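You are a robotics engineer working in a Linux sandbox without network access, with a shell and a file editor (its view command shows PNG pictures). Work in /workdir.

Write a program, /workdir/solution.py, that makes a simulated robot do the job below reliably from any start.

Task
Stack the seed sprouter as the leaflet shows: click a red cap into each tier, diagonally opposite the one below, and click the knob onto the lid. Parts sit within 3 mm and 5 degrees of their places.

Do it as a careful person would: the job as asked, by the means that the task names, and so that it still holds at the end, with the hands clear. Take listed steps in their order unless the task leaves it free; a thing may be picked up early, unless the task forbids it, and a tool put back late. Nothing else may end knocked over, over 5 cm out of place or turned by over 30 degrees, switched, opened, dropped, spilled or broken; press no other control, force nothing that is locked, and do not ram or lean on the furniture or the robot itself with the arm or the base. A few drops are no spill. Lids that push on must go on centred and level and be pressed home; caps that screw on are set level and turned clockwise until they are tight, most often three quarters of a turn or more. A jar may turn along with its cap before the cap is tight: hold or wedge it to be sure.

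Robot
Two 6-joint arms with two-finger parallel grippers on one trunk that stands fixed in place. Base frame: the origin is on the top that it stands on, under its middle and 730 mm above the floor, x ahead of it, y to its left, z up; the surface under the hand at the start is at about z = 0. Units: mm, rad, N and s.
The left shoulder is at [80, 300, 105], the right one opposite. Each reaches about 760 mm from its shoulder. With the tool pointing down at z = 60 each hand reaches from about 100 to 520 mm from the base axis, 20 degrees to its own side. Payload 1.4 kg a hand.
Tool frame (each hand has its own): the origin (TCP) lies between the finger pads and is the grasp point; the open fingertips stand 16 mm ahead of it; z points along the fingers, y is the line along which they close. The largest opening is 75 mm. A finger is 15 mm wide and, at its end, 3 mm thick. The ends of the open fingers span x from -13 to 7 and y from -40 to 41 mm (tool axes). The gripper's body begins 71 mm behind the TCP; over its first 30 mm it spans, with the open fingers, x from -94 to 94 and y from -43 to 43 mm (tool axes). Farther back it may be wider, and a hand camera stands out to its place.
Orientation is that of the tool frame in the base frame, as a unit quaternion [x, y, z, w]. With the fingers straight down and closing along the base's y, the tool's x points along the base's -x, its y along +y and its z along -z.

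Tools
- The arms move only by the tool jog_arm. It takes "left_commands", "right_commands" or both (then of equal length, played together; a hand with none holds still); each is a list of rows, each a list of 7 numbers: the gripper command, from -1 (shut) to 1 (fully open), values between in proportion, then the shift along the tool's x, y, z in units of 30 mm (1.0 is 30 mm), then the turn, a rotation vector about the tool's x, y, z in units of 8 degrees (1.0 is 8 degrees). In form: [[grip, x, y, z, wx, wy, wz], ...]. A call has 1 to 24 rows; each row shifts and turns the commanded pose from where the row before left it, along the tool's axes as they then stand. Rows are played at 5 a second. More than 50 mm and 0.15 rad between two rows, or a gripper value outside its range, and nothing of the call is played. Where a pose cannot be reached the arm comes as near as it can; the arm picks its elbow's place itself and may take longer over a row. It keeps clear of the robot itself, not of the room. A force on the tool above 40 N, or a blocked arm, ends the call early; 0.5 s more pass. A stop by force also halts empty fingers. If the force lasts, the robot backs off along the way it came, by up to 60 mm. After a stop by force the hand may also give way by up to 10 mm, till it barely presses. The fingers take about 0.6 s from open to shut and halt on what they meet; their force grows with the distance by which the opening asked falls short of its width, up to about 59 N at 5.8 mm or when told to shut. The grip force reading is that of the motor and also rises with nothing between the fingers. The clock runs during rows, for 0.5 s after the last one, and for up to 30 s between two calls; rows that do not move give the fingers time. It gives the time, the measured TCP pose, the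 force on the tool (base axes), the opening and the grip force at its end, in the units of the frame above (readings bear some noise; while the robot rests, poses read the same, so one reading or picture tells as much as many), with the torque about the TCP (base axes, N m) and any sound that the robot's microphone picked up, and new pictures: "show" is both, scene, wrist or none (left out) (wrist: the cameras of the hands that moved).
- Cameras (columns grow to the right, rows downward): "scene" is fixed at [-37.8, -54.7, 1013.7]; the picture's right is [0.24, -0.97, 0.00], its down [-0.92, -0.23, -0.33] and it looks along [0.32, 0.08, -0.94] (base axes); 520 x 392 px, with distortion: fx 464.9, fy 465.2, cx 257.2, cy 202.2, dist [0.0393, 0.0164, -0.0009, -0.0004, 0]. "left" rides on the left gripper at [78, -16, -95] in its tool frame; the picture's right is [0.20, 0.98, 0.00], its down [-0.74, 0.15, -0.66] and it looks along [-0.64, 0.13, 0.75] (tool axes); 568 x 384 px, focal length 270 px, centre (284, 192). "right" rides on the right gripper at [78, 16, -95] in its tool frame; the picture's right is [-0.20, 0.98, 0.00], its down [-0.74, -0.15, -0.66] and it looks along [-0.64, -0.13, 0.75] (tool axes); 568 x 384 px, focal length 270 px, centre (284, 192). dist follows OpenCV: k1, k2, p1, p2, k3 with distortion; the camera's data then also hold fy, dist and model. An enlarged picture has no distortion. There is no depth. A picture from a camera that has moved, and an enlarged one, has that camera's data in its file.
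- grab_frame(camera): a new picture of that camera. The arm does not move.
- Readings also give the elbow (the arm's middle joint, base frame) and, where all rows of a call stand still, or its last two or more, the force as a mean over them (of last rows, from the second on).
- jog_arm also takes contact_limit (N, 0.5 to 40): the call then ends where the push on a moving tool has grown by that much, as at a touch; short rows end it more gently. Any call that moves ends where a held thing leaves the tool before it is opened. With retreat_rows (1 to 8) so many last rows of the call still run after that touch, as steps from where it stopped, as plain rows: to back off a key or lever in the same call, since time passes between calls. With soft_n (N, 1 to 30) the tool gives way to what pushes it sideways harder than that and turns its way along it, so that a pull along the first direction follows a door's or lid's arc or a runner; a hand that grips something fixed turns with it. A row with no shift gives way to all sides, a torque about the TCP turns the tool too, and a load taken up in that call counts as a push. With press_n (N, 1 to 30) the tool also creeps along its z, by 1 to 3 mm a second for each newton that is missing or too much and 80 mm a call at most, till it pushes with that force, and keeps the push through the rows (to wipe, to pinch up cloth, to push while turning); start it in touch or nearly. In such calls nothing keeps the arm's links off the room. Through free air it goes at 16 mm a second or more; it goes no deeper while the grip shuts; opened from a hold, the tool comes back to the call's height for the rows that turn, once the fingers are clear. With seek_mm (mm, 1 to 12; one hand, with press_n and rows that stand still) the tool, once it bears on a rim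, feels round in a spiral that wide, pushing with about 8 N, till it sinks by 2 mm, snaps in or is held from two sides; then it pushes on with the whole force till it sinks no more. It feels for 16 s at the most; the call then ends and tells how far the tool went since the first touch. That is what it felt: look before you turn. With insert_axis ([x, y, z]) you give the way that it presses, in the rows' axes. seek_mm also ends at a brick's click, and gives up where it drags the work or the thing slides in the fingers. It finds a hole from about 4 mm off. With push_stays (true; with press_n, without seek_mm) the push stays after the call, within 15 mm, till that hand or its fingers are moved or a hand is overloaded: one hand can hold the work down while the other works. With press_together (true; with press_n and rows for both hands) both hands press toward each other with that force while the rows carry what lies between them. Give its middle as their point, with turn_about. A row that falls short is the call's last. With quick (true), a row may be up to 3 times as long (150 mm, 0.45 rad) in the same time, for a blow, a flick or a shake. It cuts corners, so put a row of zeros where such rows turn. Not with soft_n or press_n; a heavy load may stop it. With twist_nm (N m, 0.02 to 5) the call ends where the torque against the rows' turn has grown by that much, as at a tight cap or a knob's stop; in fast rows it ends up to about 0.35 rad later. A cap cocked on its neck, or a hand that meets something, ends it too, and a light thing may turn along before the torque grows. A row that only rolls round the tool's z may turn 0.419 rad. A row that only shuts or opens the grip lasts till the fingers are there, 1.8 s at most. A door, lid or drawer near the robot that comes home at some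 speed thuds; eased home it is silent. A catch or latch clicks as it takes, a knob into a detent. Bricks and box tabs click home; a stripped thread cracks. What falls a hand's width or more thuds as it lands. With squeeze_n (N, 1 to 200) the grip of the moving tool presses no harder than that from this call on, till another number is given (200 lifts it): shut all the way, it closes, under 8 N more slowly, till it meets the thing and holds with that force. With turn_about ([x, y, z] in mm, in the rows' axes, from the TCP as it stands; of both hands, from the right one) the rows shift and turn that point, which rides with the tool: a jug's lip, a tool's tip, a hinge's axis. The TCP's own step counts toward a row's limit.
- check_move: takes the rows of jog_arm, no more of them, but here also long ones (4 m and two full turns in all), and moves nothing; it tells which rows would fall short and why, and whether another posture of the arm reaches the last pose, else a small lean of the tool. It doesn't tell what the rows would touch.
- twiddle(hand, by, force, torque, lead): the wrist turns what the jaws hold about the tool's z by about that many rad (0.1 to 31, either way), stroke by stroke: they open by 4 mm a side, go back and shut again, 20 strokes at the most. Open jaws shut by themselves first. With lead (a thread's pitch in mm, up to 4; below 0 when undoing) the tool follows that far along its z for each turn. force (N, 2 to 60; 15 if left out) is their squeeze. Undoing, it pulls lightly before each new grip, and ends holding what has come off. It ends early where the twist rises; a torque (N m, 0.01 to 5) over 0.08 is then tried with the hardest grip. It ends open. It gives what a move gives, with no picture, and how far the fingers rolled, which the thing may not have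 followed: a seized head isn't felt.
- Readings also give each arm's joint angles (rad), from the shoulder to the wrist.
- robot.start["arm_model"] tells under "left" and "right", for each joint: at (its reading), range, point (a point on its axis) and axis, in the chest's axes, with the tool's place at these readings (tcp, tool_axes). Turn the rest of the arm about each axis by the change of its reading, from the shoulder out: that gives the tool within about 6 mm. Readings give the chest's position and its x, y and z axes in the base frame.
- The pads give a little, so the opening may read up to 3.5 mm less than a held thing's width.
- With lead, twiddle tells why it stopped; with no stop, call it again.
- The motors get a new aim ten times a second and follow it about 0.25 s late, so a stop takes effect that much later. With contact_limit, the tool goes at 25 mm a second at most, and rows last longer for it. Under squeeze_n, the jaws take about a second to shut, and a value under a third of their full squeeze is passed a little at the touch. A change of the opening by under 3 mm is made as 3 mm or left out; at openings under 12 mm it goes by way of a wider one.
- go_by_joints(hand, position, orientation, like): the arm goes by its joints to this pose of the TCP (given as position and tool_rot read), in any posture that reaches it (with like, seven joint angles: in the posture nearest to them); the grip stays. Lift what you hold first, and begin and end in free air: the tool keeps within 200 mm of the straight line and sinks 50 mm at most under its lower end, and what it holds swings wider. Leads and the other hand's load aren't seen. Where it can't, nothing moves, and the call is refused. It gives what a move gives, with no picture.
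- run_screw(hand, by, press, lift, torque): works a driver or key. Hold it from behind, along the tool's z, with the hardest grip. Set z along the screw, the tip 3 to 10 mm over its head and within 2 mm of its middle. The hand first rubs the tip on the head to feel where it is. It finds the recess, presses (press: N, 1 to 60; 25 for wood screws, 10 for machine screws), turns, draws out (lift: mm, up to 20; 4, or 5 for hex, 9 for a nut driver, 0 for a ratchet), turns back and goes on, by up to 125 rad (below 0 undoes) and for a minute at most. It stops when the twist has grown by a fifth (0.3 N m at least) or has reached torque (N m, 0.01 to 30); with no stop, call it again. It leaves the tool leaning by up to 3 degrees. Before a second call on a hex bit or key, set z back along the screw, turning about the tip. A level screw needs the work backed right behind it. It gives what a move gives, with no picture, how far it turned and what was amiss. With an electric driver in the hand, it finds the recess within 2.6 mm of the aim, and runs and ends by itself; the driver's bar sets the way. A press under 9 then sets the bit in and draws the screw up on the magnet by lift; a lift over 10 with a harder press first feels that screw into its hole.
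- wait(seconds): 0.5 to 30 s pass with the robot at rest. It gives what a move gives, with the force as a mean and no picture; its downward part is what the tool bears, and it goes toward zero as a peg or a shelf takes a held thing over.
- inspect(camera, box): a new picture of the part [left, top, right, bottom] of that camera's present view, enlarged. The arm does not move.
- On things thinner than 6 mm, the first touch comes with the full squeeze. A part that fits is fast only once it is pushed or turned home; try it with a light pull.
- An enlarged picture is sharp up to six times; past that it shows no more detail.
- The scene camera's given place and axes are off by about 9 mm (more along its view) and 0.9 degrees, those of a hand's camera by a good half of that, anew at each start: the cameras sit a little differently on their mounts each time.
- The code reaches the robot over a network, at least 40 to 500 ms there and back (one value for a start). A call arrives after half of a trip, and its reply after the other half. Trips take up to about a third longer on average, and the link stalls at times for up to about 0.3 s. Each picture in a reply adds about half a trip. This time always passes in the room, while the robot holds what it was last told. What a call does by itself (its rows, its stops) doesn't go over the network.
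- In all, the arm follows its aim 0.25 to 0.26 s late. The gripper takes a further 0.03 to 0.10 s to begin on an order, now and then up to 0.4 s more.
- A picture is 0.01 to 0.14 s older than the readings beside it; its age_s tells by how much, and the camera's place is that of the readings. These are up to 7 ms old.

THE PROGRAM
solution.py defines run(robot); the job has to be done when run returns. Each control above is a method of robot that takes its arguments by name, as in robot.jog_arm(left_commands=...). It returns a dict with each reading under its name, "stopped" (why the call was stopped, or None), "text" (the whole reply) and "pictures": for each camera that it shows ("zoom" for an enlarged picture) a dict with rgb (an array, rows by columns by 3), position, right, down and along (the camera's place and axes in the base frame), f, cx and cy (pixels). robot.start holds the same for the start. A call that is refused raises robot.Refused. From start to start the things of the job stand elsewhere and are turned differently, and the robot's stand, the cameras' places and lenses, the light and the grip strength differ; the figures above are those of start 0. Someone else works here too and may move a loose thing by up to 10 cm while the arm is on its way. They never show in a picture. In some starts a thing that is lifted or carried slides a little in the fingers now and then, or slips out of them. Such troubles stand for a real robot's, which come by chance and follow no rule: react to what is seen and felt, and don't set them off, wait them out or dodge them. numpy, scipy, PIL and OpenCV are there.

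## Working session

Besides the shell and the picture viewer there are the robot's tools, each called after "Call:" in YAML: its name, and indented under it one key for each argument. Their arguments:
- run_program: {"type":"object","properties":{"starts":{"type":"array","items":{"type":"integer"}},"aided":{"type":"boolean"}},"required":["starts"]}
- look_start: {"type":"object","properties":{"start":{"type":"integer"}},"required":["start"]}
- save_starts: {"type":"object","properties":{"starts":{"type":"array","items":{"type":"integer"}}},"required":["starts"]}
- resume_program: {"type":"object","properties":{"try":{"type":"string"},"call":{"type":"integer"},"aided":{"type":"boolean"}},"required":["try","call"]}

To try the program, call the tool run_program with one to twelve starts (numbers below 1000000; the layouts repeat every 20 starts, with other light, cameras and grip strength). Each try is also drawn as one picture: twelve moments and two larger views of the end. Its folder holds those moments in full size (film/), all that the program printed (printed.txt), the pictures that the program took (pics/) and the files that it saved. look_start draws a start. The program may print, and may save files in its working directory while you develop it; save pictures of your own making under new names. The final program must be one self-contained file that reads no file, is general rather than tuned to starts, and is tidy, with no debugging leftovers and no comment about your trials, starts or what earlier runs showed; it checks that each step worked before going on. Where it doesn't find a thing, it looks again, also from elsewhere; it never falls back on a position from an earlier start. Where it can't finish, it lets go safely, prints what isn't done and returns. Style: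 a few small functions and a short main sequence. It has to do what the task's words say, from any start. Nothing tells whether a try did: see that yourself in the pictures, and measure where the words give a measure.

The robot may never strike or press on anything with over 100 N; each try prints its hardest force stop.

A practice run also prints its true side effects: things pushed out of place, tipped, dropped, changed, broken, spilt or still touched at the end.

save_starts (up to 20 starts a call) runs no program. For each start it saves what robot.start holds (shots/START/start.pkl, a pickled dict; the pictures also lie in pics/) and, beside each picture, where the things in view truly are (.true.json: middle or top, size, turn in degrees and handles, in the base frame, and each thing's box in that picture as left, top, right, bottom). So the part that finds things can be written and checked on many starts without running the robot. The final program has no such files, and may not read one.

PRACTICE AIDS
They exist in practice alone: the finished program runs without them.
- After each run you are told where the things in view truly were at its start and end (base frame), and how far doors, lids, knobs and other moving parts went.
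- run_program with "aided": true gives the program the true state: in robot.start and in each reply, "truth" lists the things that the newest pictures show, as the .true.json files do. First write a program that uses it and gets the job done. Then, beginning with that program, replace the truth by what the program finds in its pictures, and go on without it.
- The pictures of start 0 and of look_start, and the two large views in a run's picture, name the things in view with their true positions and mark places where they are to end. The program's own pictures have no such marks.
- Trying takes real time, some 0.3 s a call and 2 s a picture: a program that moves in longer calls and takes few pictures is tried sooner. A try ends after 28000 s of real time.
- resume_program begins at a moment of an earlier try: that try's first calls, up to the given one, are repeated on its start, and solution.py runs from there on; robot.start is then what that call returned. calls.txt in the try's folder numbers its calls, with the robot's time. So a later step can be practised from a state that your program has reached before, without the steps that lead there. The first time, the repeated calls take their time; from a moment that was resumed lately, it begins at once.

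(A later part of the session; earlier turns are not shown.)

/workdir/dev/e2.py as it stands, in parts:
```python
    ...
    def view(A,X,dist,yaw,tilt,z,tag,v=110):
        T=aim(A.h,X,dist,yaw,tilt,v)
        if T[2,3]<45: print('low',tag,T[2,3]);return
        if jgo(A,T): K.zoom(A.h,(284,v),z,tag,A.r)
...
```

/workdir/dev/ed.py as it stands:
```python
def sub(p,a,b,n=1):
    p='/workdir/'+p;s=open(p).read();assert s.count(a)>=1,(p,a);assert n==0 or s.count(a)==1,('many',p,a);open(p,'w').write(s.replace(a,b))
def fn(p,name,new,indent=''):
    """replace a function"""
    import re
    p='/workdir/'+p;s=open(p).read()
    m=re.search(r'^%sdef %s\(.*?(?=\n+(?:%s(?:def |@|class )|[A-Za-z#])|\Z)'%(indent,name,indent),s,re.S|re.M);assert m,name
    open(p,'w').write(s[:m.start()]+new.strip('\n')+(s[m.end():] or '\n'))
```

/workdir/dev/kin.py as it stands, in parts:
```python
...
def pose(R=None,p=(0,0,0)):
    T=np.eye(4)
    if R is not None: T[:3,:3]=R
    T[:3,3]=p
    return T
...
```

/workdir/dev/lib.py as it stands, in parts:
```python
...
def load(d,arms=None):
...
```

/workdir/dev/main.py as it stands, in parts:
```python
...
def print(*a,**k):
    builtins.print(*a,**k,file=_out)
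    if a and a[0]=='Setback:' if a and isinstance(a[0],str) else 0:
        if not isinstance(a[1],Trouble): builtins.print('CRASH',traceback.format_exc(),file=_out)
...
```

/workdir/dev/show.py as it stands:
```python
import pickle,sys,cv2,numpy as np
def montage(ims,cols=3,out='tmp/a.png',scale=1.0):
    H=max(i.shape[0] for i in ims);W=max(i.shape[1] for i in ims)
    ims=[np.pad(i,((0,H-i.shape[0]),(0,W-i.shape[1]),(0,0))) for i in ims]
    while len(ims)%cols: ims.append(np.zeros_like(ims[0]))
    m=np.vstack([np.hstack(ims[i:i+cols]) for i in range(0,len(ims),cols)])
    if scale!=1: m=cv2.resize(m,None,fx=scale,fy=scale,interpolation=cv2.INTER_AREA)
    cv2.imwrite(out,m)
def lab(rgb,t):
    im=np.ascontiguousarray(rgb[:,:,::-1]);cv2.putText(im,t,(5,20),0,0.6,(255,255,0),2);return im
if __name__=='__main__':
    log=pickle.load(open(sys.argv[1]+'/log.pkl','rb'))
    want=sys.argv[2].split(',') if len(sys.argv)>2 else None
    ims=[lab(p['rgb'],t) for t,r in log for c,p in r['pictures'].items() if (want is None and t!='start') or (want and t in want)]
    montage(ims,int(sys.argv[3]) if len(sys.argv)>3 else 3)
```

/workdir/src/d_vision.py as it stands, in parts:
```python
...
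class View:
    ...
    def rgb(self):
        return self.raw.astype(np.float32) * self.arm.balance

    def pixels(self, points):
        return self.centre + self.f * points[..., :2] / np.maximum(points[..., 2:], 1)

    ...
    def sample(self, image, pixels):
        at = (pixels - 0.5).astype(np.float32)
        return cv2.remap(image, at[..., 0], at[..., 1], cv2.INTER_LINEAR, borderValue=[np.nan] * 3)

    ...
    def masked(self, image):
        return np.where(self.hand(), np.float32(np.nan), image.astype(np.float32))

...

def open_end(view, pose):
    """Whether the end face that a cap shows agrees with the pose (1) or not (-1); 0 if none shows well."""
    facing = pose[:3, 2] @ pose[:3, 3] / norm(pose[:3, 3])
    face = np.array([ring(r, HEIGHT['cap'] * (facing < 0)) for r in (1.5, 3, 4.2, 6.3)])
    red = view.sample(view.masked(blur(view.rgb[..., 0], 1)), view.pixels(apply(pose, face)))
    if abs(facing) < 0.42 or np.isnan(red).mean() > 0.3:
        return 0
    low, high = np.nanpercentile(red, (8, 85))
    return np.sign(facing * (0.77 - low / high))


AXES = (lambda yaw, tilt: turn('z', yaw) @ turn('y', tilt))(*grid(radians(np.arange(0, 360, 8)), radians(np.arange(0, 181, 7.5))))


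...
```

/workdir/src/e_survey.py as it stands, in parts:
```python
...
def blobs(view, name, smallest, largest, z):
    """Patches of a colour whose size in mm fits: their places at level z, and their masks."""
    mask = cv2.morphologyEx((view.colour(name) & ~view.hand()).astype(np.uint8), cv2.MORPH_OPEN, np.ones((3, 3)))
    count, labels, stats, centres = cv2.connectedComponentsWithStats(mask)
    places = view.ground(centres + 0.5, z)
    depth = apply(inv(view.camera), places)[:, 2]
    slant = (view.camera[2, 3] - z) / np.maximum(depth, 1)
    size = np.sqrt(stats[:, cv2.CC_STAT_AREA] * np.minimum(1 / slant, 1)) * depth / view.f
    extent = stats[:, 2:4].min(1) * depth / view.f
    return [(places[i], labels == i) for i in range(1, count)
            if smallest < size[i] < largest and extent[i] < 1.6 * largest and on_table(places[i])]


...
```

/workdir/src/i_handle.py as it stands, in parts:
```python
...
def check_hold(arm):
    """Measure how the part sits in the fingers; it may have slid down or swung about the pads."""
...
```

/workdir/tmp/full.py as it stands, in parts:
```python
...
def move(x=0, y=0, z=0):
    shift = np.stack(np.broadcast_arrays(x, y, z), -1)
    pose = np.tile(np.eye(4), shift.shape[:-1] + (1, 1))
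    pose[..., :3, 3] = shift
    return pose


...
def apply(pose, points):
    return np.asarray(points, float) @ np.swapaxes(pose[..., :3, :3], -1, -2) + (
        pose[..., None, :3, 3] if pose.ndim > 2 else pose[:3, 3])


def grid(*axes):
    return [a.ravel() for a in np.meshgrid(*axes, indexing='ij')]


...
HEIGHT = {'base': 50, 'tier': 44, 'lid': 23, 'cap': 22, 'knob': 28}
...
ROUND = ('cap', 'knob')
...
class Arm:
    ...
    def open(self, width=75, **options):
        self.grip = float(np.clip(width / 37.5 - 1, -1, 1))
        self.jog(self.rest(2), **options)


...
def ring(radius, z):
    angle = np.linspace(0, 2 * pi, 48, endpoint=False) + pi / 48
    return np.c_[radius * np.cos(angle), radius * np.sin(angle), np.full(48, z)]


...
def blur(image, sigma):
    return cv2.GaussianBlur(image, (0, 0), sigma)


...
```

```bash
cd /workdir; cat src/i_handle.py src/j_main.py; cat dev/go.sh dev/main.py dev/dbg.py dev/ed.py dev/sum.sh
```

```text
# ---------------------------------------------------------------- handling

SQUEEZE = {'tier': 30, 'lid': 40, 'cap': 40, 'knob': 40}
ENTRY = {'tier': FOOT, 'lid': FOOT, 'cap': 15, 'knob': 10}      # how far a part sinks into its seat


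def holding(arm):
    return arm.width > 0.6 * THICKNESS[arm.held.kind]


def check_grip(arm):
    if not holding(arm):
        raise Trouble('the fingers do not hold the %s' % arm.held.kind)


def check_hold(arm):
    """Measure how the part sits in the fingers; it may have slid down or swung about the pads."""
    check_grip(arm)
    swing, slide = grid(radians([0, 14, -14, 28, -28]), (0, 3, 6))
    pads = arm.tool @ move(z=PAD)
    guesses = move(z=-slide) @ pads @ turn('y', swing) @ move(z=-PAD) @ arm.hold
    pose = measure(arm, arm.held, guesses, 3)
    if pose is None:
        raise Trouble('the %s has shifted in the fingers' % arm.held.kind)
    arm.hold = inv(arm.tool) @ pose


def pick(part, how):
    arm, part.pose = how.arm, how.start
    arm.open(how.width)
    arm.go(move(z=HOVER) @ part.pose @ how.grip)
    confirm(arm, part)
    tool = part.pose @ how.grip
    if norm(untwist(inv(how.start @ how.grip) @ tool) / np.repeat([12, 0.3], 3)) > 1:
        raise Trouble('the %s has moved' % part.kind)
    arm.line(tool)
    arm.settle(tool)
    arm.held, part.known = part, False
    arm.hold = inv(arm.tool) @ part.pose
    arm.hold[1, 3] -= apply(arm.hold @ how.grip, [0, 0, PAD])[1]
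    arm.open(0, squeeze_n=SQUEEZE[part.kind])
    check_grip(arm)
    arm.line(move(z=HOVER) @ tool)
    check_grip(arm)


def lower(arm, tool, entry=3, enough=-9):
    """Come straight down to a pose until something bears the hand or it is low enough; gives the height left."""
    arm.line(move(z=entry + 4) @ tool)
    arm.settle(move(z=entry + 4) @ tool, 0.5)
    for z in np.arange(entry + 1.5, -9, -2.5):
        short = arm.step(move(z=z) @ tool, 0)[2]
        if short > 4.5 or z + short < enough:
            break
    return z + short


def release(arm):
    """Let go where the hand is, and rise."""
    part, tool = arm.held, arm.tool
    arm.step(tool, 0)
    part.pose, arm.held = tool @ arm.hold, None
    arm.open(arm.width + NARROW + 2)
    arm.line(move(z=HOVER) @ tool)


def set_down(arm, tool):
    arm.go(move(z=HOVER) @ tool)
    check_grip(arm)
    lower(arm, tool)
    release(arm)


def seats(world, kind):
    """The poses in which a part sits right on the stack."""
    top = world.top
    if kind in ROUND:
        return top.pose @ (move(*NOZZLE, RIB_Z) if kind == 'cap' else move(z=LID_TOP + 1)) @ spins(24)
    return top.pose @ move(z=HEIGHT[top.kind] - FOOT) @ (turn('z', [pi]) if kind == top.kind else spins(4))


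def rub(arm, depth):
    """Slide the held part in a spiral on the edge where it has landed, until it has sunk by depth."""
    landed = arm.tool
    for i in range(45):
        arm.send(arm.bearing(move(*apply(turn('z', 0.7 * i), [min(i, 2 + 0.11 * i), 0, 0])) @ landed, 5))
        if landed[2, 3] - arm.tool[2, 3] > depth:
            return True
    arm.step(landed, 0)
    return False


def seat(arm):
    """Lower the held part into its seat; gives the seat."""
    world, part, entry = arm.world, arm.held, ENTRY[arm.held.kind]

    def left_to_sink():
        return (arm.tool @ arm.hold - goal)[2, 3]

    for _ in range(3 if part.kind in ROUND else 1):
        check_hold(arm)
        if part.kind in ROUND:
            confirm(arm, world.top)
        goals = seats(world, part.kind)
        goal = goals[np.abs(goals - arm.tool @ arm.hold)[:, :3, :3].sum((1, 2)).argmin()]
        tool = goal @ inv(arm.hold)
        if not arm.reachable(tool, 0.01) or lean(inv(arm.tool) @ tool) > 0.35:
            raise Trouble('the %s sits askew in the fingers' % part.kind)
        if lower(arm, tool, entry, -9 if part.kind in ROUND else 1.5) > entry / 2:
            check_hold(arm)
        if left_to_sink() > entry / 2 and rub(arm, 4):
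            arm.line(move(z=-3 - left_to_sink()) @ arm.tool, 4, 0)
        if left_to_sink() < entry / 2:
            return goal
        arm.line(move(z=HOVER) @ tool)
    world.top.known = False
    raise Trouble('the %s does not go into its seat' % part.kind)


def click(arm, snaps):
    """Press the held part ever harder until it is heard to snap in."""
    tool = arm.tool
    for force in range(8, 40, 3):
        arm.send(arm.bearing(tool, force))
        if arm.snaps > snaps:
            return arm.send(arm.bearing(tool, 0))
    arm.line(move(z=HOVER) @ tool)
    raise Trouble('the %s does not click' % arm.held.kind)


def sits(part, goal):
    error = inv(goal) @ part.pose
    return norm(error[:2, 3]) < 10 and error[2, 3] < 3 and lean(error) < radians(2) and abs(heading(error)) < 0.1


def mount(part, how):
    """Take a part to the stack, put it in its place and see that it sits there."""
    arm, world, snaps = how.arm, how.arm.world, how.arm.snaps
    hover = inv(world.top.pose) @ move(z=HOVER) @ how.target @ how.grip
    if part.kind not in ROUND and norm(part.middle - world.top.middle) > 90:
        arm.open(how.width)
        look = how.target @ how.grip @ move(20, 0, -40)
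        arm.go(look if arm.reachable(look) else world.top.pose @ hover)
        confirm(arm, world.top)
    pick(part, how)
    arm.go(world.top.pose @ hover)
    goal = seat(arm)
    if part.kind in ROUND:
        click(arm, snaps)
    release(arm)
    if part.kind not in ROUND:
        confirm(arm, part)
        if not (sits(part, goal) or examine(world, part) and sits(part, goal)):
            raise Trouble('the %s does not sit right' % part.kind)
    measured, part.pose, part.known = part.pose, goal, True
    world.stack.append(part)
    if part.kind not in ROUND:
        world.update(part, measured)


def put_aside(arm):
    """Set the held part down on a free spot."""
    part, pose = arm.held, arm.tool @ arm.hold
    part.pose = pose
    if lean(pose) < radians(45):
        pose = levelled(pose)
    pose = move(*-pose[:3, 3]) @ pose
    pose[2, 3] = -apply(pose, np.concatenate(SOLIDS[part.kind]))[:, 2].min()
    places, merits = spots([arm], part)
    tools = move(*places.T)[:, None] @ spins(24) @ pose @ inv(arm.hold)
    scores = np.minimum(rate(arm, tools, arm.width + NARROW, [part]), merits[:, None])
    if not (scores > 0).any():
        raise Trouble('there is no place for the %s' % part.kind)
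    set_down(arm, tools.reshape(-1, 4, 4)[scores.argmax()])


def recover(arm):
    """After trouble: get the hand empty and up."""
    arm.regain()
    if arm.held and not holding(arm):
        eye = arm.tool @ arm.hold
        below = arm.world.landing(eye[:3, 3] + [0, 0, 100], eye[:3, 3] * [1, 1, 0] + [0, 0, 16])
        arm.held.pose = move(*below - [0, 0, 11]) @ turn('z', heading(eye))
        arm.held = None
    if arm.room(arm.joints) < 10 and arm.reachable(move(z=HOVER) @ arm.tool):
        arm.line(move(z=HOVER) @ arm.tool)
    if arm.held:
        put_aside(arm)


# ---------------------------------------------------------------- the job

ORDER = ['base', 'tier', 'cap', 'tier', 'cap', 'tier', 'cap', 'lid', 'knob']


def persist(world, step, *arguments, tries=24):
    """Repeat a step until it reports success; after trouble, first get the hands free."""
    world.setbacks, world.failed_grips, troubled = 0, [], False
    for _ in range(tries):
        try:
            for arm in world.arms * troubled:
                recover(arm)
            troubled = False
            if step(world, *arguments):
                return True
        except Exception as trouble:     # a refused call or a failed fit is handled like any other trouble
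            print('Setback:', trouble)
            world.setbacks, troubled = world.setbacks + 1, True
    return False


def take_stock(world):
    """Look closely at every part; the base starts the stack."""
    for part in world.parts:
        examine(world, part)
    base = world.loose('base')[0]
    if not base.known:
        locate(world, base)
    base.pose = levelled(base.pose)
    world.stack.append(base)
    return True


def add(world, kind):
    """One move toward putting a part of this kind on the stack; true once it is there."""
    for part in world.loose(kind) + [world.top]:
        if not part.known:
            locate(world, part)
    options = [(*plan(world.arms, part, seats(world, kind)), part) for part in world.loose(kind)]
    how, last, part = max(options, key=lambda option: option[0].score + 0.5 * option[1] - 0.5 * option[0].rough)
    if how.arm is None:
        raise Trouble('there is no way to grip a %s' % kind)
    world.failed_grips.append(how.start @ how.grip)
    if last:
        mount(part, how)
    else:
        pick(part, how)
        set_down(how.arm, how.target @ how.grip)
    world.failed_grips.pop()
    return last


def withdraw(world):
    """Empty the hands and take them clear."""
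    for arm in world.arms:
        recover(arm)
        arm.travel(PARKED)
    return True


def run(robot):
    world = World()
    world.arms = [Arm(robot, name, world) for name in SIDES]
    if persist(world, survey, tries=3) and persist(world, take_stock, tries=4):
        for kind in ORDER[1:]:
            if not persist(world, add, kind):
                break
    persist(world, withdraw, tries=5)
    missing = ORDER[len(world.stack):]
    print('Not done, still to be stacked: ' + ', '.join(missing) if missing else 'The sprouter is stacked.')
#!/bin/bash
# go.sh [state] [upto]
cd /workdir; S=None; [ -n "$1" ] && [ "$1" != - ] && S="'/workdir/runs/$1'"
echo "STATE=$S;UPTO=${2:-8};DRIFT=${3:-0}" > tmp/cfg.py; dev/mk.sh tmp/cfg.py dev/main.py
import builtins,traceback
_out=open('out.txt','w',buffering=1)
def print(*a,**k):
    builtins.print(*a,**k,file=_out)
    if a and a[0]=='Setback:' if a and isinstance(a[0],str) else 0:
        if not isinstance(a[1],Trouble): builtins.print('CRASH',traceback.format_exc(),file=_out)
def report(robot):
    t=robot.grab_frame(camera='scene').get('truth')
    if not t: return
    B=[x for x in t if x['name']=='sprouter base']
    if not B: return
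    b=np.array(B[0]['centre'])
    print('END',' '.join('%s(%d,%d,%d;%d/%d)'%(NAMES[x['name']][0],*(x['centre']-b*[1,1,0]),(x['yaw']-B[0]['yaw']+1)%360-1,x['tilt']) for x in sorted(t,key=lambda x:x['centre'][2]) if x['name'] in NAMES))
def run(robot):
    robot,world,arms=begin(robot,STATE)
    t0=time.process_time()
    try:
        if not STATE:
            if not persist(world,survey,tries=3): raise Trouble('survey')
            dump_state('sv.pkl',robot,world,arms)
        if not world.stack:
            if not persist(world,take_stock,tries=4): raise Trouble('stock')
            dump_state('s0.pkl',robot,world,arms)
        for kind in ORDER[len(world.stack):UPTO+1]:
            print('=====',kind,len(world.stack))
            if not persist(world,add,kind): persist(world,withdraw,tries=5);raise Trouble(kind)
            dump_state('s%d.pkl'%(len(world.stack)-1),robot,world,arms)
        persist(world,withdraw,tries=5)
        print('DONE calls',robot.calls,'cpu %.0f'%(time.process_time()-t0));builtins.print('DONE')
    except Trouble as e: print('GAVE UP',e);builtins.print('GAVE UP',len(world.stack),e)
    except Exception as e: print('CRASH',traceback.format_exc());builtins.print('CRASH',e)
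    finally:
        dump_state('end.pkl',robot,world,arms);save();report(robot)

import pickle,time
LOG=[];TAG=['']
_photograph=photograph
def photograph(arm,points=None,margin=12):
    return _photograph(arm,points,margin)
class Spy:
    def __init__(s,robot): s.robot=robot;s.start=robot.start;s.Refused=robot.Refused;s.calls=0;s.arms={};s.truth=robot.start.get('truth');s.last=robot.start
    def __getattr__(s,n):
        def f(**k):
            s.calls+=1
            try: r=getattr(s.robot,n)(**k)
            except s.Refused as e: print('  [call',s.calls,n,'REFUSED',e,']');raise
            if r.get('truth'): s.truth=r['truth']
            if 'time' in r: s.last=r
            if n=='inspect' and k['camera'] in s.arms:
                a=s.arms[k['camera']]
                LOG.append(dict(tag=sys._getframe(3).f_code.co_name+TAG[0],arm=a.name,read=a.read.copy(),width=a.width,pic=r['pictures']['zoom'],truth=r.get('truth'),call=s.calls,
                    offset=a.offset.copy(),mount=a.mount.copy(),balance=a.balance,tips=a.tips,parts=[(p.kind,p.pose.copy()) for p in a.world.parts],held=a.held and (a.held.kind,a.hold.copy())))
            extra=[l for l in r.get('text','').split('\n') if l and not l.startswith(('time','left','right','chest'))]
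            if extra and n not in('inspect','grab_frame') and extra!=['heard: snap']: print('  [call',s.calls,n,'says:',' | '.join(extra)[:120],']')
            return r
        return f
import sys
def save(): pickle.dump(LOG,open('log.pkl','wb'))
NAMES={'sprouter base':'base','sprouting tier':'tier','sprouter lid':'lid','siphon cap':'cap','sprouter knob':'knob'}
def truth_of(robot,part):
    c=[t for t in (robot.truth or []) if NAMES.get(t['name'])==part.kind]
    return min(c,key=lambda t:norm(part.middle-t['centre'])) if c else None
def dump_state(name,robot,world,arms):
    pickle.dump(dict(calls=robot.calls,parts=[dict(p.__dict__) for p in world.parts],stack=[world.parts.index(p) for p in world.stack],world={k:v for k,v in world.__dict__.items() if k not in('parts','arms','stack')},
      arms=[{k:(world.parts.index(v) if k=='held' and v else v) for k,v in a.__dict__.items() if k not in('robot','world','reply')} for a in arms]),open(name,'wb'))
    print('state',name,'at call',robot.calls)
def load_state(name,robot,world,arms):
    S=pickle.load(open(name,'rb'));world.__dict__.update(S['world']);robot.calls=S['calls']
    for d in S['parts']:
        p=Part(d['kind'],d['pose']);p.__dict__.update(d);world.parts.append(p)
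    world.stack=[world.parts[i] for i in S.get('stack',[])]
    for a,d in zip(arms,S['arms']):
        a.snaps=0;a.__dict__.update(d)
        if a.held is not None: a.held=world.parts[a.held]
def begin(robot,state=None):
    np.set_printoptions(precision=1,suppress=True,linewidth=200)
    robot=Spy(robot);world=World();arms=[Arm(robot,n,world) if not state else Arm.__new__(Arm) for n in SIDES]
    if state:
        load_state(state,robot,world,arms)
        for a in arms: a.robot,a.world=robot,world;a.note(robot.start) if a.name+'_position' in robot.start else None
    robot.arms={a.name:a for a in arms};world.arms=arms
    return robot,world,arms
def tr(robot,kind,near):
    c=[t for t in (robot.truth or []) if NAMES.get(t['name'])==kind]
    if not c: return None
    t=min(c,key=lambda t:norm(np.array(near)-t['centre']));return t['centre'],t['yaw'],t['tilt'],t['foot_top_z']
def u6(T): return untwist(T)*np.repeat([1,57.3],3)
_measure=measure
def measure(arm,part,guesses,reach):
    global fit
    f=fit;keep=[]
    def fit(view,*a,**k):
        r=f(view,*a,**k);keep.append((r[1],r[0],view));return r
    try: P=_measure(arm,part,guesses,reach)
    finally: fit=f
    b=max(keep,key=lambda k:k[0]);guess=guesses[0];who=sys._getframe(1).f_code.co_name.replace('<genexpr>','look')
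    LOG[-1]['fit']=(part.kind,b[1] if P is None else inv(b[2].camera)@P);LOG[-1]['tag']=who+' '+part.kind;LOG[-1]['guesses']=inv(b[2].camera)@np.array(guesses)
    print(f'  [{arm.robot.calls} #{len(LOG)-1}]',who,part.kind,'share',*['%.2f'%k[0] for k in keep[:6]],None if P is None else np.r_[P[:3,3]-guess[:3,3],u6(inv(guess)@P)[3:]],'w %.1f'%arm.width)
    return P
def say(m,last,part):
    print('PLAN',part.kind,m.arm.name,'%.2f'%m.score,'last' if last else 'lean %.0f'%np.degrees(lean(m.target)),'rough' if m.rough else '','w',m.width,'from',part.middle,'to',m.target[:3,3],'tilts %.0f %.0f'%tuple(-np.degrees(np.arcsin([(m.start@m.grip)[2,0],(m.target@m.grip)[2,0]]))))

def _wrap(name,show):
    f=globals()[name]
    def g(*a,**k):
        r=f(*a,**k);show(r,*a,**k);return r
    globals()[name]=g
_wrap('plan',lambda r,arms,part,goals: say(*r,part) if r[0].arm else print('PLAN none',part.kind,part.middle))
_wrap('lower',lambda r,arm,tool,*a: print(f'  [{arm.robot.calls}] lower {arm.held.kind} rest %.1f'%r,(arm.tool[:3,3]-tool[:3,3])[:2],tr(arm.robot,arm.held.kind,(arm.tool@arm.hold)[:3,3])))
_wrap('examine',lambda r,world,part: print(f'  [{world.arms[0].robot.calls} #{len(LOG)-1}] examine',part.kind,r,part.middle,'lean %.0f yaw %.0f'%tuple(np.degrees([lean(part.pose),heading(part.pose)])),tr(world.arms[0].robot,part.kind,part.middle)))
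_wrap('rub',lambda r,arm,d: print(f'  [{arm.robot.calls}] rub',r,(arm.tool-arm.robot.pushed[1])[:3,3],tr(arm.robot,arm.held.kind,(arm.tool@arm.hold)[:3,3]),tr(arm.robot,arm.world.top.kind,arm.world.top.middle)))
_bearing=Arm.bearing
def bearing(s,tool,force):
    a=_bearing(s,tool,force);s.robot.pushed=(force,tool,slack(a));return a
Arm.bearing=bearing
_send=Arm.send
def send(s,aim):
    n=s.snaps;_send(s,aim)
    if s.snaps>n and 'pushed' in s.robot.__dict__:
        force,tool,sl=s.robot.pushed;print('    snap at',force,'F',np.array(s.reply[s.name+'_ft_force']),'moved',(s.tool-tool)[:3,3],'slack %.2f'%sl)
Arm.send=send
def stack_truth(arm,label,tool):
    t=arm.robot.robot.grab_frame(camera=arm.name).get('truth') or [];arm.robot.calls+=1
    m=arm.world.top.middle;r=m[:2]-[60,300*arm.side]
    print('   DRIFT',label,arm.name,'r %.2f %.2f'%tuple(r/norm(r)),'tool %.1f %.1f %.1f'%tuple((arm.tool@HOLD[0]-tool@HOLD[0])[:3,3]),[(x['foot_top_z'][0],*x['centre'][:2]) for x in t if NAMES.get(x['name']) in('base','tier','lid') and norm(x['centre'][:2]-m[:2])<20])
HOLD=[None];PRE=[None]
if DRIFT:
    _click=click
    def click(arm,snaps):
        HOLD[0],PRE[0]=arm.hold,arm.tool;stack_truth(arm,'pre',PRE[0])
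        st=arm.step
        def step(*a,**k):
            stack_truth(arm,'snap',PRE[0]);del arm.step;return st(*a,**k)
        arm.step=step
        try: _click(arm,snaps)
        finally: arm.__dict__.pop('step',None)
        stack_truth(arm,'back',PRE[0])
    _release=release
    def release(arm):
        _release(arm)
        if PRE[0] is not None: stack_truth(arm,'free',PRE[0]);PRE[0]=None
def sub(p,a,b,n=1):
    p='/workdir/'+p;s=open(p).read();assert s.count(a)>=1,(p,a);assert n==0 or s.count(a)==1,('many',p,a);open(p,'w').write(s.replace(a,b))
def fn(p,name,new,indent=''):
    """replace a function"""
    import re
    p='/workdir/'+p;s=open(p).read()
    m=re.search(r'^%sdef %s\(.*?(?=\n+(?:%s(?:def |@|class )|[A-Za-z#])|\Z)'%(indent,name,indent),s,re.S|re.M);assert m,name
    open(p,'w').write(s[:m.start()]+new.strip('\n')+(s[m.end():] or '\n'))
#!/bin/bash
cd /workdir; for d in runs/$1_*; do echo "## $d: rubs $(grep -c '] rub' $d/out.txt) moves $(grep -c 'lower' $d/out.txt) snaps $(grep 'snap at' $d/out.txt | awk '{printf $3" "}')"; grep -E 'Setback|REFUSED|GAVE|CRASH|DONE|END|says|Error|examine.*False' $d/out.txt | cut -c1-${2:-170} | head -${3:-12}; done
```

```bash
cd /workdir; cat tmp/faces.py; cat dev/t_out.py; cat dev/lib.py; cat dev/mk.sh; ls runs | tail -30
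```

```text
exec(open('/workdir/dev/lib.py').read())
out=[]
for d in sorted(glob.glob('runs/028_*')+glob.glob('runs/029_*')+glob.glob('runs/030_*')):
    L,arms,V=load(d)
    for i,v in enumerate(V):
        if v.tag not in('examine_round','confirm cap') or v.held: continue
        if v.tag=='confirm cap': P=v.e['fit'][1]
        else:
            c=[p for k,p in v.e['parts'] if k=='cap'];mid=[apply(p,[0,0,11]) for p in c]
            if not mid: continue
            m=min(mid,key=lambda m:norm(v.pixels(apply(inv(v.camera),m))-FRAME/2))
            pt=blobs(v,'cap',9,27,m[2])
            if not pt or norm(v.pixels(apply(inv(v.camera),m))-FRAME/2)>60: continue
            cost,poses=match_axes(v,'cap',*min(pt,key=lambda p:norm(p[0]-m)))
            if cost.min()>.06: continue
            P=inv(v.camera)@poses[cost.argmin()]
        P,s=fit_outline(v,P,'cap',2)
        facing=P[:3,2]@P[:3,3]/norm(P[:3,3])
        if s<.5 or abs(facing)<.3: continue
        x,y=np.meshgrid(*[np.arange(-10,10.01,.25)]*2);pl=P@move(z=22*(facing<0))
        flat=v.sample(v.rgb,v.pixels(apply(pl,np.stack([x,y,0*x],-1))))
        face=np.array([ring(r_,22*(facing<0)) for r_ in (1.5,3,4.2,6.3)]);red=v.sample(v.masked(blur(v.rgb[...,0],1)),v.pixels(apply(P,face)))
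        if np.isnan(red).mean()>.3: continue
        lo,hi=np.nanpercentile(red,(8,85));out.append((lo/hi,abs(facing),s,d[5:8]+d[14:],i,flat,v.f/norm(P[:3,3])))
pickle.dump(out,open('tmp/faces.pkl','wb'))
out.sort(key=lambda o:o[0]);print(len(out),np.histogram([o[0] for o in out],np.arange(0,1.01,.1))[0])
sel=[o for o in out if .56<o[0]<.88];print(len(sel))
def tile(o):
    im=np.ascontiguousarray(np.nan_to_num(o[5]*1.4).clip(0,255).astype(np.uint8)[...,::-1]);im=cv2.copyMakeBorder(im,14,0,0,2,0);cv2.putText(im,'%.2f %.2f'%o[:2],(0,11),0,.42,(255,255,255));return im
T=[tile(o) for o in sel[:112]];T+=[0*T[0]]*(-len(T)%16);cv2.imwrite('tmp/a.png',np.vstack([np.hstack(T[i:i+16]) for i in range(0,len(T),16)]))
import sys
if len(sys.argv)>2 and sys.argv[2]=='old':
    exec(open('/workdir/dev/lib.py').read().replace('/workdir/src/','/workdir/tmp/src_bak2/').replace('full.py','full_old.py'))
else: exec(open('/workdir/dev/lib.py').read())
import time,collections
tot=bad=0;t0=time.time();S=collections.defaultdict(list)
for d in sorted(glob.glob('runs/'+sys.argv[1]+'*')):
  if not os.path.exists(d+'/log.pkl'): continue
  L,arms,V=load(d);rng=np.random.default_rng(0)
  for i,v in enumerate(V):
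    if 'fit' in v.e and v.e['fit'][0]!='tier':
        kind,P=v.e['fit'];R=[];hold='hold' in v.tag;rd=kind in ROUND
        for k in range(4):
            a=2.5 if hold or rd else 6
            G=P@move(*rng.uniform(-a,a,2),rng.uniform(-a,a)*.5)@turn('z',rng.normal(0,.015))
            Q,s=fit(v,Part(kind,P),G,3 if hold else 4 if rd else 8);R.append(np.r_[untwist(inv(P)@Q)[[0,1,2,5]]*[1,1,1,57*(not rd)],s])
        R=np.array(R);best=R[R[:,4].argmax()];off=(norm((R-best)[:,:4],axis=1)>1.2);tot+=4;bad+=off.sum();S[v.tag].append(best[4])
        if off.any() or norm(best[:4])>1.2 or R[:,4].min()<.65: print(d[5:],i,v.tag,'best',best,'min %.2f'%R[:,4].min(),'| off:',*['%d:%.2f(%.0f,%.0f,%.0f,%.0f)'%(k,R[k,4],*(R[k]-best)[:4]) for k in np.nonzero(off)[0]])
print(bad,'of',tot,'%.2f s each'%((time.time()-t0)/tot))
for k,s in S.items(): print(k,len(s),np.percentile(s,(0,10,50)))
import sys,pickle,glob,os
sys.path+=['/workdir/dev']
src=''.join(open(f).read() for f in sorted(glob.glob('/workdir/src/*.py')))
open('/workdir/tmp/full.py','w').write(src)
exec(compile(src,'/workdir/tmp/full.py','exec'))
from show import montage,lab
np.set_printoptions(precision=2,suppress=True,linewidth=200)
def nominal_mount(side):
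    import kin;return kin.cam_nom('left' if side>0 else 'right')
class FakeArm:
    def __init__(s,name):
        s.name=name;s.side=SIDES[name];s.offset=np.zeros(6);s.mount=s.told_mount=nominal_mount(s.side);s.balance=np.ones(3,np.float32);s.held=None
def load(d,arms=None):
    L=pickle.load(open(d+'/log.pkl','rb'));arms=arms or {n:FakeArm(n) for n in SIDES};V=[]
    for e in L:
        if 'pic' not in e: continue
        a=arms[e['arm']];a.read=e['read'];a.width=e['width']
        if 'offset' in e:
            a=FakeArm(e['arm']);a.__dict__.update({k:e[k] for k in('read','width','offset','mount','balance','tips')})
        a.held=e.get('held');v=View(a,e['pic']);v.tag=e['tag'];v.e=e;V.append(v)
    return L,arms,V
def draw(v,T,kind,im=None,col=(255,0,255)):
    im=np.ascontiguousarray(v.raw[:,:,::-1]) if im is None else im
    if kind=='tier':
        for y in range(-48,49,8):
            for x in (-48,16 if y in GAP_ROWS else 48):
                p=v.pixels(apply(T,[x,y,RIB_Z]))-.5;cv2.circle(im,tuple(int(k) for k in np.clip(p,-3e3,3e3)*8),6,col,-1,cv2.LINE_AA,3)
    for p in outline(v,T,kind)[1]-.5: cv2.circle(im,tuple(int(k) for k in np.clip(p,-3e3,3e3)*8),4,col,-1,cv2.LINE_AA,3)
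    return im
def offline(state):
    S=pickle.load(open(state,'rb'));world=World();world.__dict__.update(S['world']);arms=[]
    for d in S['parts']:
        p=Part(d['kind'],d['pose']);p.__dict__.update(d);world.parts.append(p)
    for d in S['arms']:
        a=Arm.__new__(Arm);a.__dict__.update(d);a.world=world;arms.append(a)
        if a.held is not None: a.held=world.parts[a.held]
    world.arms=arms;world.stack=[world.parts[i] for i in S.get('stack',[])]
    return world,arms
#!/bin/bash
cd /workdir; cat src/*.py "$1" dev/dbg.py "${@:2}" > solution.py; python3 -m py_compile solution.py
026_start64
026_start65
026_start66
026_start67
026_start68
026_start69
026_start70
027_start64
028_start62
028_start71
028_start72
028_start73
028_start74
028_start75
028_start76
028_start77
028_start78
028_start79
029_start46
029_start48
029_start72
029_start78
030_start48
030_start49
030_start50
030_start52
030_start53
030_start57
030_start58
030_start59
```

```bash
cd /workdir; cat > tmp/f2.py <<'E'
exec(open('/workdir/dev/lib.py').read())
out=pickle.load(open('tmp/faces.pkl','rb'))
R=[]
for o in out:
    if o[1]<.42: continue
    flat=blur(np.nan_to_num(o[5][...,0],nan=0),max(1,4/o[6]))
    face=np.array([ring(r,0) for r in (1.5,3,4.2,6.3)])
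    red=cv2.remap(flat,np.float32(face[...,0]*4+40),np.float32(face[...,1]*4+40),cv2.INTER_LINEAR)
    b=np.median(red[:2])/np.median(np.minimum(red[3],np.roll(red[3],24)))
    R.append((o[0],b,o))
op=[r for r in R if r[0]<.8 and r[1]<.985];cl=[r for r in R if r[0]>=.8 or r[1]>=1];un=[r for r in R if r[0]<.8 and .985<=r[1]<1]
print(len(op),len(cl),len(un))
def tile(r):
    o=r[2];im=np.ascontiguousarray(np.nan_to_num(o[5]*1.4).clip(0,255).astype(np.uint8)[...,::-1]);im=cv2.copyMakeBorder(im,14,0,0,2,0);cv2.putText(im,'%.2f %.2f'%r[:2],(0,11),0,.42,(255,255,255));return im
rows=[sorted(op,key=lambda r:-r[1])[:16],sorted(op,key=lambda r:-r[0])[:16],un[:16],sorted(cl,key=lambda r:r[0])[:16],sorted(cl,key=lambda r:r[0])[16:32],sorted(cl,key=lambda r:r[1])[:16]]
z=0*tile(R[0]);cv2.imwrite('tmp/a.png',np.vstack([np.hstack([tile(r) for r in row]+[z]*(16-len(row))) for row in rows]))
E
python3 tmp/f2.py
```

```text
71 336 0
```

View /workdir/tmp/a.png

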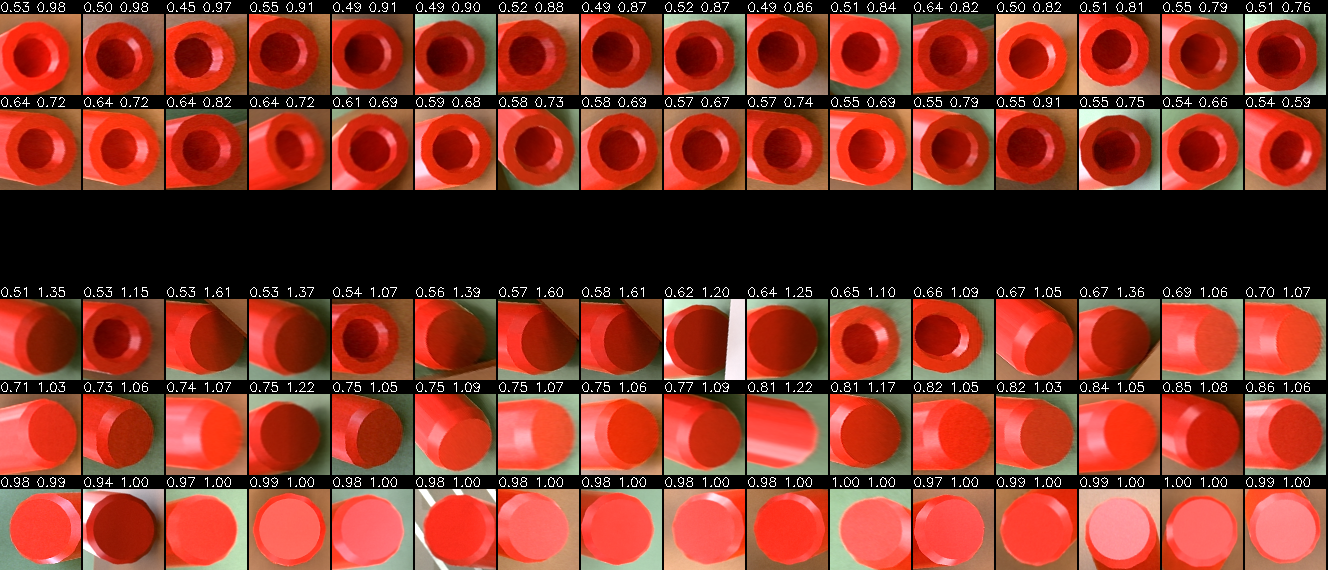

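```bash
cd /workdir; cat > tmp/f2.py <<'E'
exec(open('/workdir/dev/lib.py').read())
out=pickle.load(open('tmp/faces.pkl','rb'))
R=[]
for o in out:
    if o[1]<.42: continue
    flat=blur(np.nan_to_num(o[5][...,0],nan=0),max(1,4/o[6]))
    x,y=grid(*[np.linspace(-2,2,9)]*2);sh=np.c_[x,y,0*x][:,None]
    i,u=(cv2.remap(flat,np.float32((ring(r,0)+sh)[...,0]*4+40),np.float32((ring(r,0)+sh)[...,1]*4+40),cv2.INTER_LINEAR) for r in (3.4,5.6))
    b=np.percentile(u/i,25,axis=1).max()
    R.append((o[0],b,o))
R.sort(key=lambda r:r[1]);print(np.histogram([r[1] for r in R],np.arange(.9,1.4,.02)))
k=np.searchsorted([r[1] for r in R],1.04)
def tile(r):
    o=r[2];im=np.ascontiguousarray(np.nan_to_num(o[5]*1.4).clip(0,255).astype(np.uint8)[...,::-1]);im=cv2.copyMakeBorder(im,14,0,0,2,0);cv2.putText(im,'%.2f %.2f'%r[:2],(0,11),0,.42,(255,255,255));return im
rows=[R[k-32:k-16],R[k-16:k],R[k:k+16],R[k+16:k+32]]
z=0*tile(R[0]);cv2.imwrite('tmp/a.png',np.vstack([np.hstack([tile(r) for r in row]+[z]*(16-len(row))) for row in rows]))
E
python3 tmp/f2.py
```

```text
(array([  1,   0,   3,   6, 244,  77,   1,   1,   0,   0,   0,   0,   0,   0,   0,   0,   0,   0,   2,   1,   1,   1,   0,   1]), array([0.9 , 0.92, 0.94, 0.96, 0.98, 1.  , 1.02, 1.04, 1.06, 1.08, 1.1 , 1.12, 1.14, 1.16, 1.18, 1.2 , 1.22, 1.24, 1.26, 1.28, 1.3 , 1.32, 1.34, 1.36, 1.38]))
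```

View /workdir/tmp/a.png

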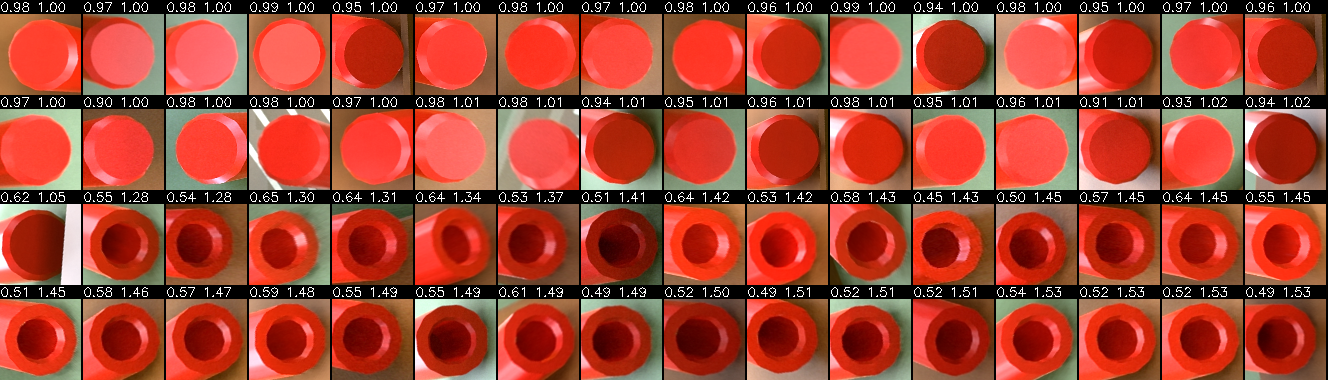

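```bash
cd /workdir; cp -r src tmp/src_bak4; cat > tmp/e.py <<'E'
exec(open('dev/ed.py').read())
fn('src/d_vision.py','open_end','''
def open_end(view, pose):
    """Whether the end face that a cap shows agrees with the pose (1) or not (-1); 0 if none shows well.

    The open end has a bore that is darker than the rim all the way round."""
    facing = pose[:3, 2] @ pose[:3, 3] / norm(pose[:3, 3])
    faces = pose @ move(*grid(*[np.linspace(-2, 2, 9)] * 2), HEIGHT['cap'] * (facing < 0))
    red = view.masked(blur(view.rgb[..., 0], 1))
    bore, rim = (view.sample(red, view.pixels(apply(faces, ring(radius, 0)))) for radius in (3.4, 5.6))
    if abs(facing) < 0.42 or np.isnan(rim + bore).mean(1).max() > 0.5:
        return 0
    return np.sign(facing * (np.nanpercentile(rim / (bore + 1), 25, axis=1).max() - 1.14))
''')
sub('src/e_survey.py',"np.minimum(1 / slant, 1)) * depth","np.minimum(1 / np.abs(slant), 1)) * depth")
sub('src/i_handle.py',"""-9 if part.kind in ROUND else 1.5) > entry / 2:
            check_hold(arm)""","""-9 if part.kind in ROUND else 1.5) > entry / 2 and part.kind != 'cap':
            check_hold(arm)""")
E
python3 tmp/e.py; python3 dev/t_out.py 030 2>&1 | tail -30
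```

```text
030_start48 53 look lid best [ 0.02  0.11 -0.   -0.03  0.33] min 0.33 | off:
030_start49 97 check_hold cap best [-5.69  0.78  4.16  0.    1.  ] min 1.00 | off:
030_start49 99 check_hold cap best [ 1.84  0.67 -0.01 -0.    0.  ] min 0.00 | off: 1:0.00(-1,-2,1,0) 2:0.00(-2,1,-1,0) 3:0.00(-3,1,-0,0)
030_start49 100 check_hold cap best [-9.78  1.28  6.51 -0.    1.  ] min 1.00 | off:
030_start49 102 check_hold cap best [ 1.89 -2.07  0.52  0.    0.  ] min 0.00 | off: 1:0.00(-0,1,0,-0) 2:0.00(-3,2,-0,-0) 3:0.00(-2,-0,0,-0)
030_start49 114 confirm lid best [ 0.02  0.   -0.01  0.01  0.89] min 0.33 | off: 3:0.33(3,-4,4,4)
030_start53 53 look base best [ 1.64 -2.76 -2.75  0.09  0.  ] min 0.00 | off: 1:0.00(2,8,3,1) 2:0.00(-1,8,5,-0) 3:0.00(3,-3,4,-1)
030_start53 54 look base best [ 4.36  0.5  -1.2   0.89  0.  ] min 0.00 | off: 1:0.00(-10,-5,2,-1) 2:0.00(-3,-2,4,-2) 3:0.00(-2,1,2,-1)
030_start53 65 look base best [-4.99  3.99  1.72 -1.03  0.  ] min 0.00 | off: 1:0.00(10,-9,-3,1) 2:0.00(4,-0,-3,0) 3:0.00(4,-8,-4,1)
030_start53 66 look base best [-2.42  2.06 -1.8   1.13  0.  ] min 0.00 | off: 1:0.00(1,-7,3,-1) 2:0.00(2,3,2,-1) 3:0.00(4,4,4,-0)
030_start58 54 look lid best [0.35 0.27 0.35 0.13 0.26] min 0.24 | off: 1:0.26(-1,-1,-1,0)
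030_start59 91 confirm cap best [-1.88 -1.06  0.22 -0.    0.  ] min 0.00 | off: 1:0.00(3,1,-1,0) 2:0.00(3,2,1,0) 3:0.00(2,2,1,0)
23 of 688 0.02 s each
look base 12 [0.  0.  0.9]
look lid 10 [0.26 0.32 0.97]
confirm base 8 [0.99 1.   1.  ]
confirm cap 63 [0.   0.88 0.98]
check_hold cap 31 [0.   0.98 1.  ]
confirm lid 21 [0.85 0.89 0.93]
check_hold lid 7 [0.8  0.84 0.92]
confirm knob 9 [0.79 0.96 1.  ]
check_hold knob 11 [0.77 0.78 0.95]
```

```bash
cd /workdir; grep -v 'share' runs/030_start59/out.txt | cut -c1-200 | sed -n 1,90p
```

```text
state sv.pkl at call 140
  [142 #50] examine lid True [ 390.3 -351.1   20.4] lean 1 yaw 90 ([392.0, -351.0, 22.0], -90.0, 0, [10.0, 33.0])
  [144 #51] examine base True [ 229.8 -146.9   25.2] lean 1 yaw 67 ([236.0, -147.0, 25.0], -113.0, 0, [0.0, 50.0])
  [148 #52] examine tier True [364.3 214.2  29.9] lean 1 yaw -87 ([369.0, 212.0, 32.0], -88.0, 0, [10.0, 54.0])
  [151 #53] examine tier True [ 235.6 -350.8   32.1] lean 1 yaw -90 ([238.0, -350.0, 32.0], -90.0, 0, [10.0, 54.0])
  [154 #54] examine tier True [210.1 207.1  32.2] lean 1 yaw -87 ([215.0, 205.0, 32.0], -88.0, 0, [10.0, 54.0])
  [158 #56] examine cap True [144.  394.4  13.7] lean 1 yaw 5 ([151.0, 392.0, 11.0], 50.0, 0, [0.0, 22.0])
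  [162 #58] examine cap True [343.7 341.8  18.2] lean 90 yaw 178 ([347.0, 338.0, 19.0], -15.0, 90, [10.0, 28.0])
  [167 #60] examine cap True [ 108.5 -445.3   10.9] lean 90 yaw 95 ([113.0, -441.0, 9.0], -84.0, 90, [0.0, 18.0])
  [171 #62] examine knob True [ 358.4 -459.9   25.2] lean 1 yaw 67 ([361.0, -456.0, 24.0], 32.0, 0, [10.0, 38.0])
state s0.pkl at call 171
===== tier 1
PLAN tier left 0.90 last  w 27 from [364.3 214.2  29.9] to [ 229.9 -146.6   43.2] tilts 14 15
PLAN tier right 1.00 last  w 27 from [ 235.6 -350.8   32.1] to [ 229.9 -146.6   43.2] tilts 0 0
PLAN tier left 0.90 last  w 27 from [210.1 207.1  32.2] to [ 229.9 -146.6   43.2] tilts 14 15
  [call 191 jog_arm says: stopped in row 24 (right hand): the held thing left the tool; the commanded pose is now the measured one ]
Setback: the right arm stopped on its way: stopped in row 24 (right hand): the held thing left the tool; the commanded pose is now the measured one
  [198 #66] examine tier False [ 229.5 -149.    27. ] lean 0 yaw 66 ([237.0, -153.0, 71.0], 60.0, 11, [34.0, 109.0])
  [202 #68] examine tier True [ 234.6 -154.7   71. ] lean 10 yaw 60 ([237.0, -153.0, 71.0], 60.0, 11, [34.0, 109.0])
PLAN tier left -0.04 last  w 27 from [364.3 214.2  29.9] to [ 230.7 -146.9   43. ] tilts 9 10
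PLAN tier right 0.96 last  w 27 from [ 234.6 -154.7   71. ] to [ 230.7 -146.9   43. ] tilts -6 0
PLAN tier left -0.04 last  w 27 from [210.1 207.1  32.2] to [ 230.7 -146.9   43. ] tilts 10 10
  [225] lower tier rest 1.1 [-0.5 -0.2] ([234.0, -146.0, 67.0], 67.0, 1, [44.0, 90.0])
state s1.pkl at call 231
===== cap 2
PLAN cap left 0.89 lean 0  w 42 from [144.  394.4  13.7] to [185.  80.   0.] tilts -0 0
PLAN cap left 0.51 lean 5  w 42 from [343.7 341.8  18.2] to [305.   80.    0.8] tilts 46 -39
PLAN cap right 0.91 lean 90  w 42 from [ 108.5 -445.3   10.9] to [ 245. -475.   19.] tilts -6 -6
  [254] lower cap rest 0.1 [-0.6 -0.8] ([250.0, -462.0, 19.0], 170.0, 90, [10.0, 28.0])
  [263 #74] examine cap True [ 244.6 -462.5   21.3] lean 91 yaw -101 ([248.0, -461.0, 19.0], 169.0, 90, [8.0, 30.0])
PLAN cap left 0.89 lean 0  w 42 from [144.  394.4  13.7] to [185.  80.   0.] tilts -0 0
PLAN cap left 0.51 lean 5  w 42 from [343.7 341.8  18.2] to [305.   80.    0.8] tilts 46 -39
PLAN cap right 0.69 lean 5  w 42 from [ 244.6 -462.5   21.3] to [ 245.  -475.    10.8] tilts 43 -43
  [call 276 jog_arm says: stopped in row 24 (left hand): the held thing left the tool; the commanded pose is now the measured one ]
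Setback: the left arm stopped on its way: stopped in row 24 (left hand): the held thing left the tool; the commanded pose is now the measured one
  [283 #77] examine cap False [200.3 152.   26.2] lean 0 yaw 10 ([203.0, 216.0, 25.0], 35.0, 180, [14.0, 36.0])
  [289 #80] examine cap True [198.1 221.2  24.4] lean 179 yaw -1 ([203.0, 216.0, 25.0], 35.0, 180, [14.0, 36.0])
PLAN none cap [198.1 221.2  24.4]
PLAN cap left 0.51 lean 5  w 42 from [343.7 341.8  18.2] to [305.   80.    0.8] tilts 46 -39
PLAN cap right 0.69 lean 5  w 42 from [ 244.6 -462.5   21.3] to [ 245.  -475.    10.8] tilts 43 -43
  [315] lower cap rest -0.2 [ 1.4 -0.9] ([250.0, -472.0, 22.0], 161.0, 4, [10.0, 33.0])
  [324 #83] examine cap True [ 246.3 -475.3   22.2] lean 1 yaw 58 ([249.0, -472.0, 21.0], 161.0, 0, [10.0, 32.0])
PLAN none cap [198.1 221.2  24.4]
PLAN cap left 0.51 lean 5  w 42 from [343.7 341.8  18.2] to [305.   80.    0.8] tilts 46 -39
PLAN cap right 1.00 last  w 42 from [ 246.3 -475.3   22.2] to [ 214.  -110.5   47.8] tilts 1 0
  [355] lower cap rest 0.3 [-0.1  0. ] ([218.0, -109.0, 59.0], -128.0, 1, [48.0, 70.0])
    snap at 17 F [ 0.  -1.2 14.8] moved [ 0.1 -1.4 -2.1] slack 0.43
state s2.pkl at call 365
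===== tier 3
PLAN tier left 0.86 last  w 27 from [364.3 214.2  29.9] to [ 229.5 -146.5   79.7] tilts 19 20
PLAN tier right 0.86 last  w 27 from [210.1 207.1  32.2] to [ 229.5 -146.5   79.7] tilts 19 20
  [400] lower tier rest 1.2 [-0.2  0.7] ([234.0, -145.0, 65.0], 68.0, 0, [43.0, 87.0])
state s3.pkl at call 406
===== cap 4
PLAN cap left 0.52 lean 90  w 42 from [198.1 221.2  24.4] to [215.  50.   9.] tilts -39 50
PLAN cap left 0.51 lean 5  w 42 from [343.7 341.8  18.2] to [245.   95.    0.8] tilts 46 -39
Setback: the cap is not where it was
  [418 #93] examine cap False [198.1 221.2  24.4] lean 179 yaw 59 ([347.0, 336.0, 19.0], -92.0, 90, [8.0, 30.0])
  [427 #97] examine cap False [636.  -19.6  17. ] lean 0 yaw 0 ([226.0, -130.0, 95.0], 10.0, 180, [84.0, 106.0])
  [429 #98] examine cap False [635.   30.6  17. ] lean 0 yaw 0 ([347.0, 336.0, 19.0], -92.0, 90, [8.0, 30.0])
  [437 #101] examine cap True [ 224.5 -133.1   94.1] lean 180 yaw 151 ([226.0, -130.0, 95.0], 10.0, 180, [84.0, 106.0])
PLAN none cap [ 224.5 -133.1   94.1]
PLAN cap left 0.51 lean 5  w 42 from [343.7 341.8  18.2] to [245.   95.    0.8] tilts 46 -39
  [466] lower cap rest -0.8 [1.5 0.3] ([252.0, 95.0, 12.0], -175.0, 5, [0.0, 24.0])
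  [475 #104] examine cap True [248.4  94.3   9.7] lean 1 yaw -56 ([252.0, 94.0, 11.0], -175.0, 0, [0.0, 22.0])
PLAN none cap [ 224.5 -133.1   94.1]
PLAN cap right 0.92 last  w 42 from [248.4  94.3   9.7] to [ 244.8 -183.2   85.5] tilts 3 4
  [510] lower cap rest -0.4 [-0.2  0.5] ([248.0, -183.0, 96.0], -37.0, 2, [85.0, 108.0])
    snap at 17 F [ 1.9 -0.8 13.5] moved [-0.5  0.6 -1.8] slack 0.35
state s4.pkl at call 520
===== tier 5
PLAN tier left 0.99 lean 0  w 27 from [364.3 214.2  29.9] to [350. 230.  10.] tilts -0 0
  [551] lower tier rest -3.1 [0.3 0.3] ([354.0, 226.0, 33.0], 0.0, 1, [10.0, 55.0])
  [558 #109] examine tier True [349.5 230.3  30.2] lean 1 yaw 0 ([354.0, 226.0, 32.0], 0.0, 0, [10.0, 54.0])
PLAN tier left 0.79 last  w 27 from [349.5 230.3  30.2] to [ 229.9 -146.5  116.8] tilts 30 30
  [594] lower tier rest 1.5 [0.5 0.8] ([232.0, -146.0, 102.0], -112.0, 0, [80.0, 124.0])
state s5.pkl at call 600
===== cap 6
PLAN none cap [ 224.5 -133.1   94.1]
Setback: there is no way to grip a cap
PLAN none cap [ 224.5 -133.1   94.1]
Setback: there is no way to grip a cap
PLAN none cap [ 224.5 -133.1   94.1]
Setback: there is no way to grip a cap
PLAN none cap [ 224.5 -133.1   94.1]
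Setback: there is no way to grip a cap
PLAN none cap [ 224.5 -133.1   94.1]
Setback: there is no way to grip a cap
PLAN none cap [ 224.5 -133.1   94.1]
Setback: there is no way to grip a cap
```

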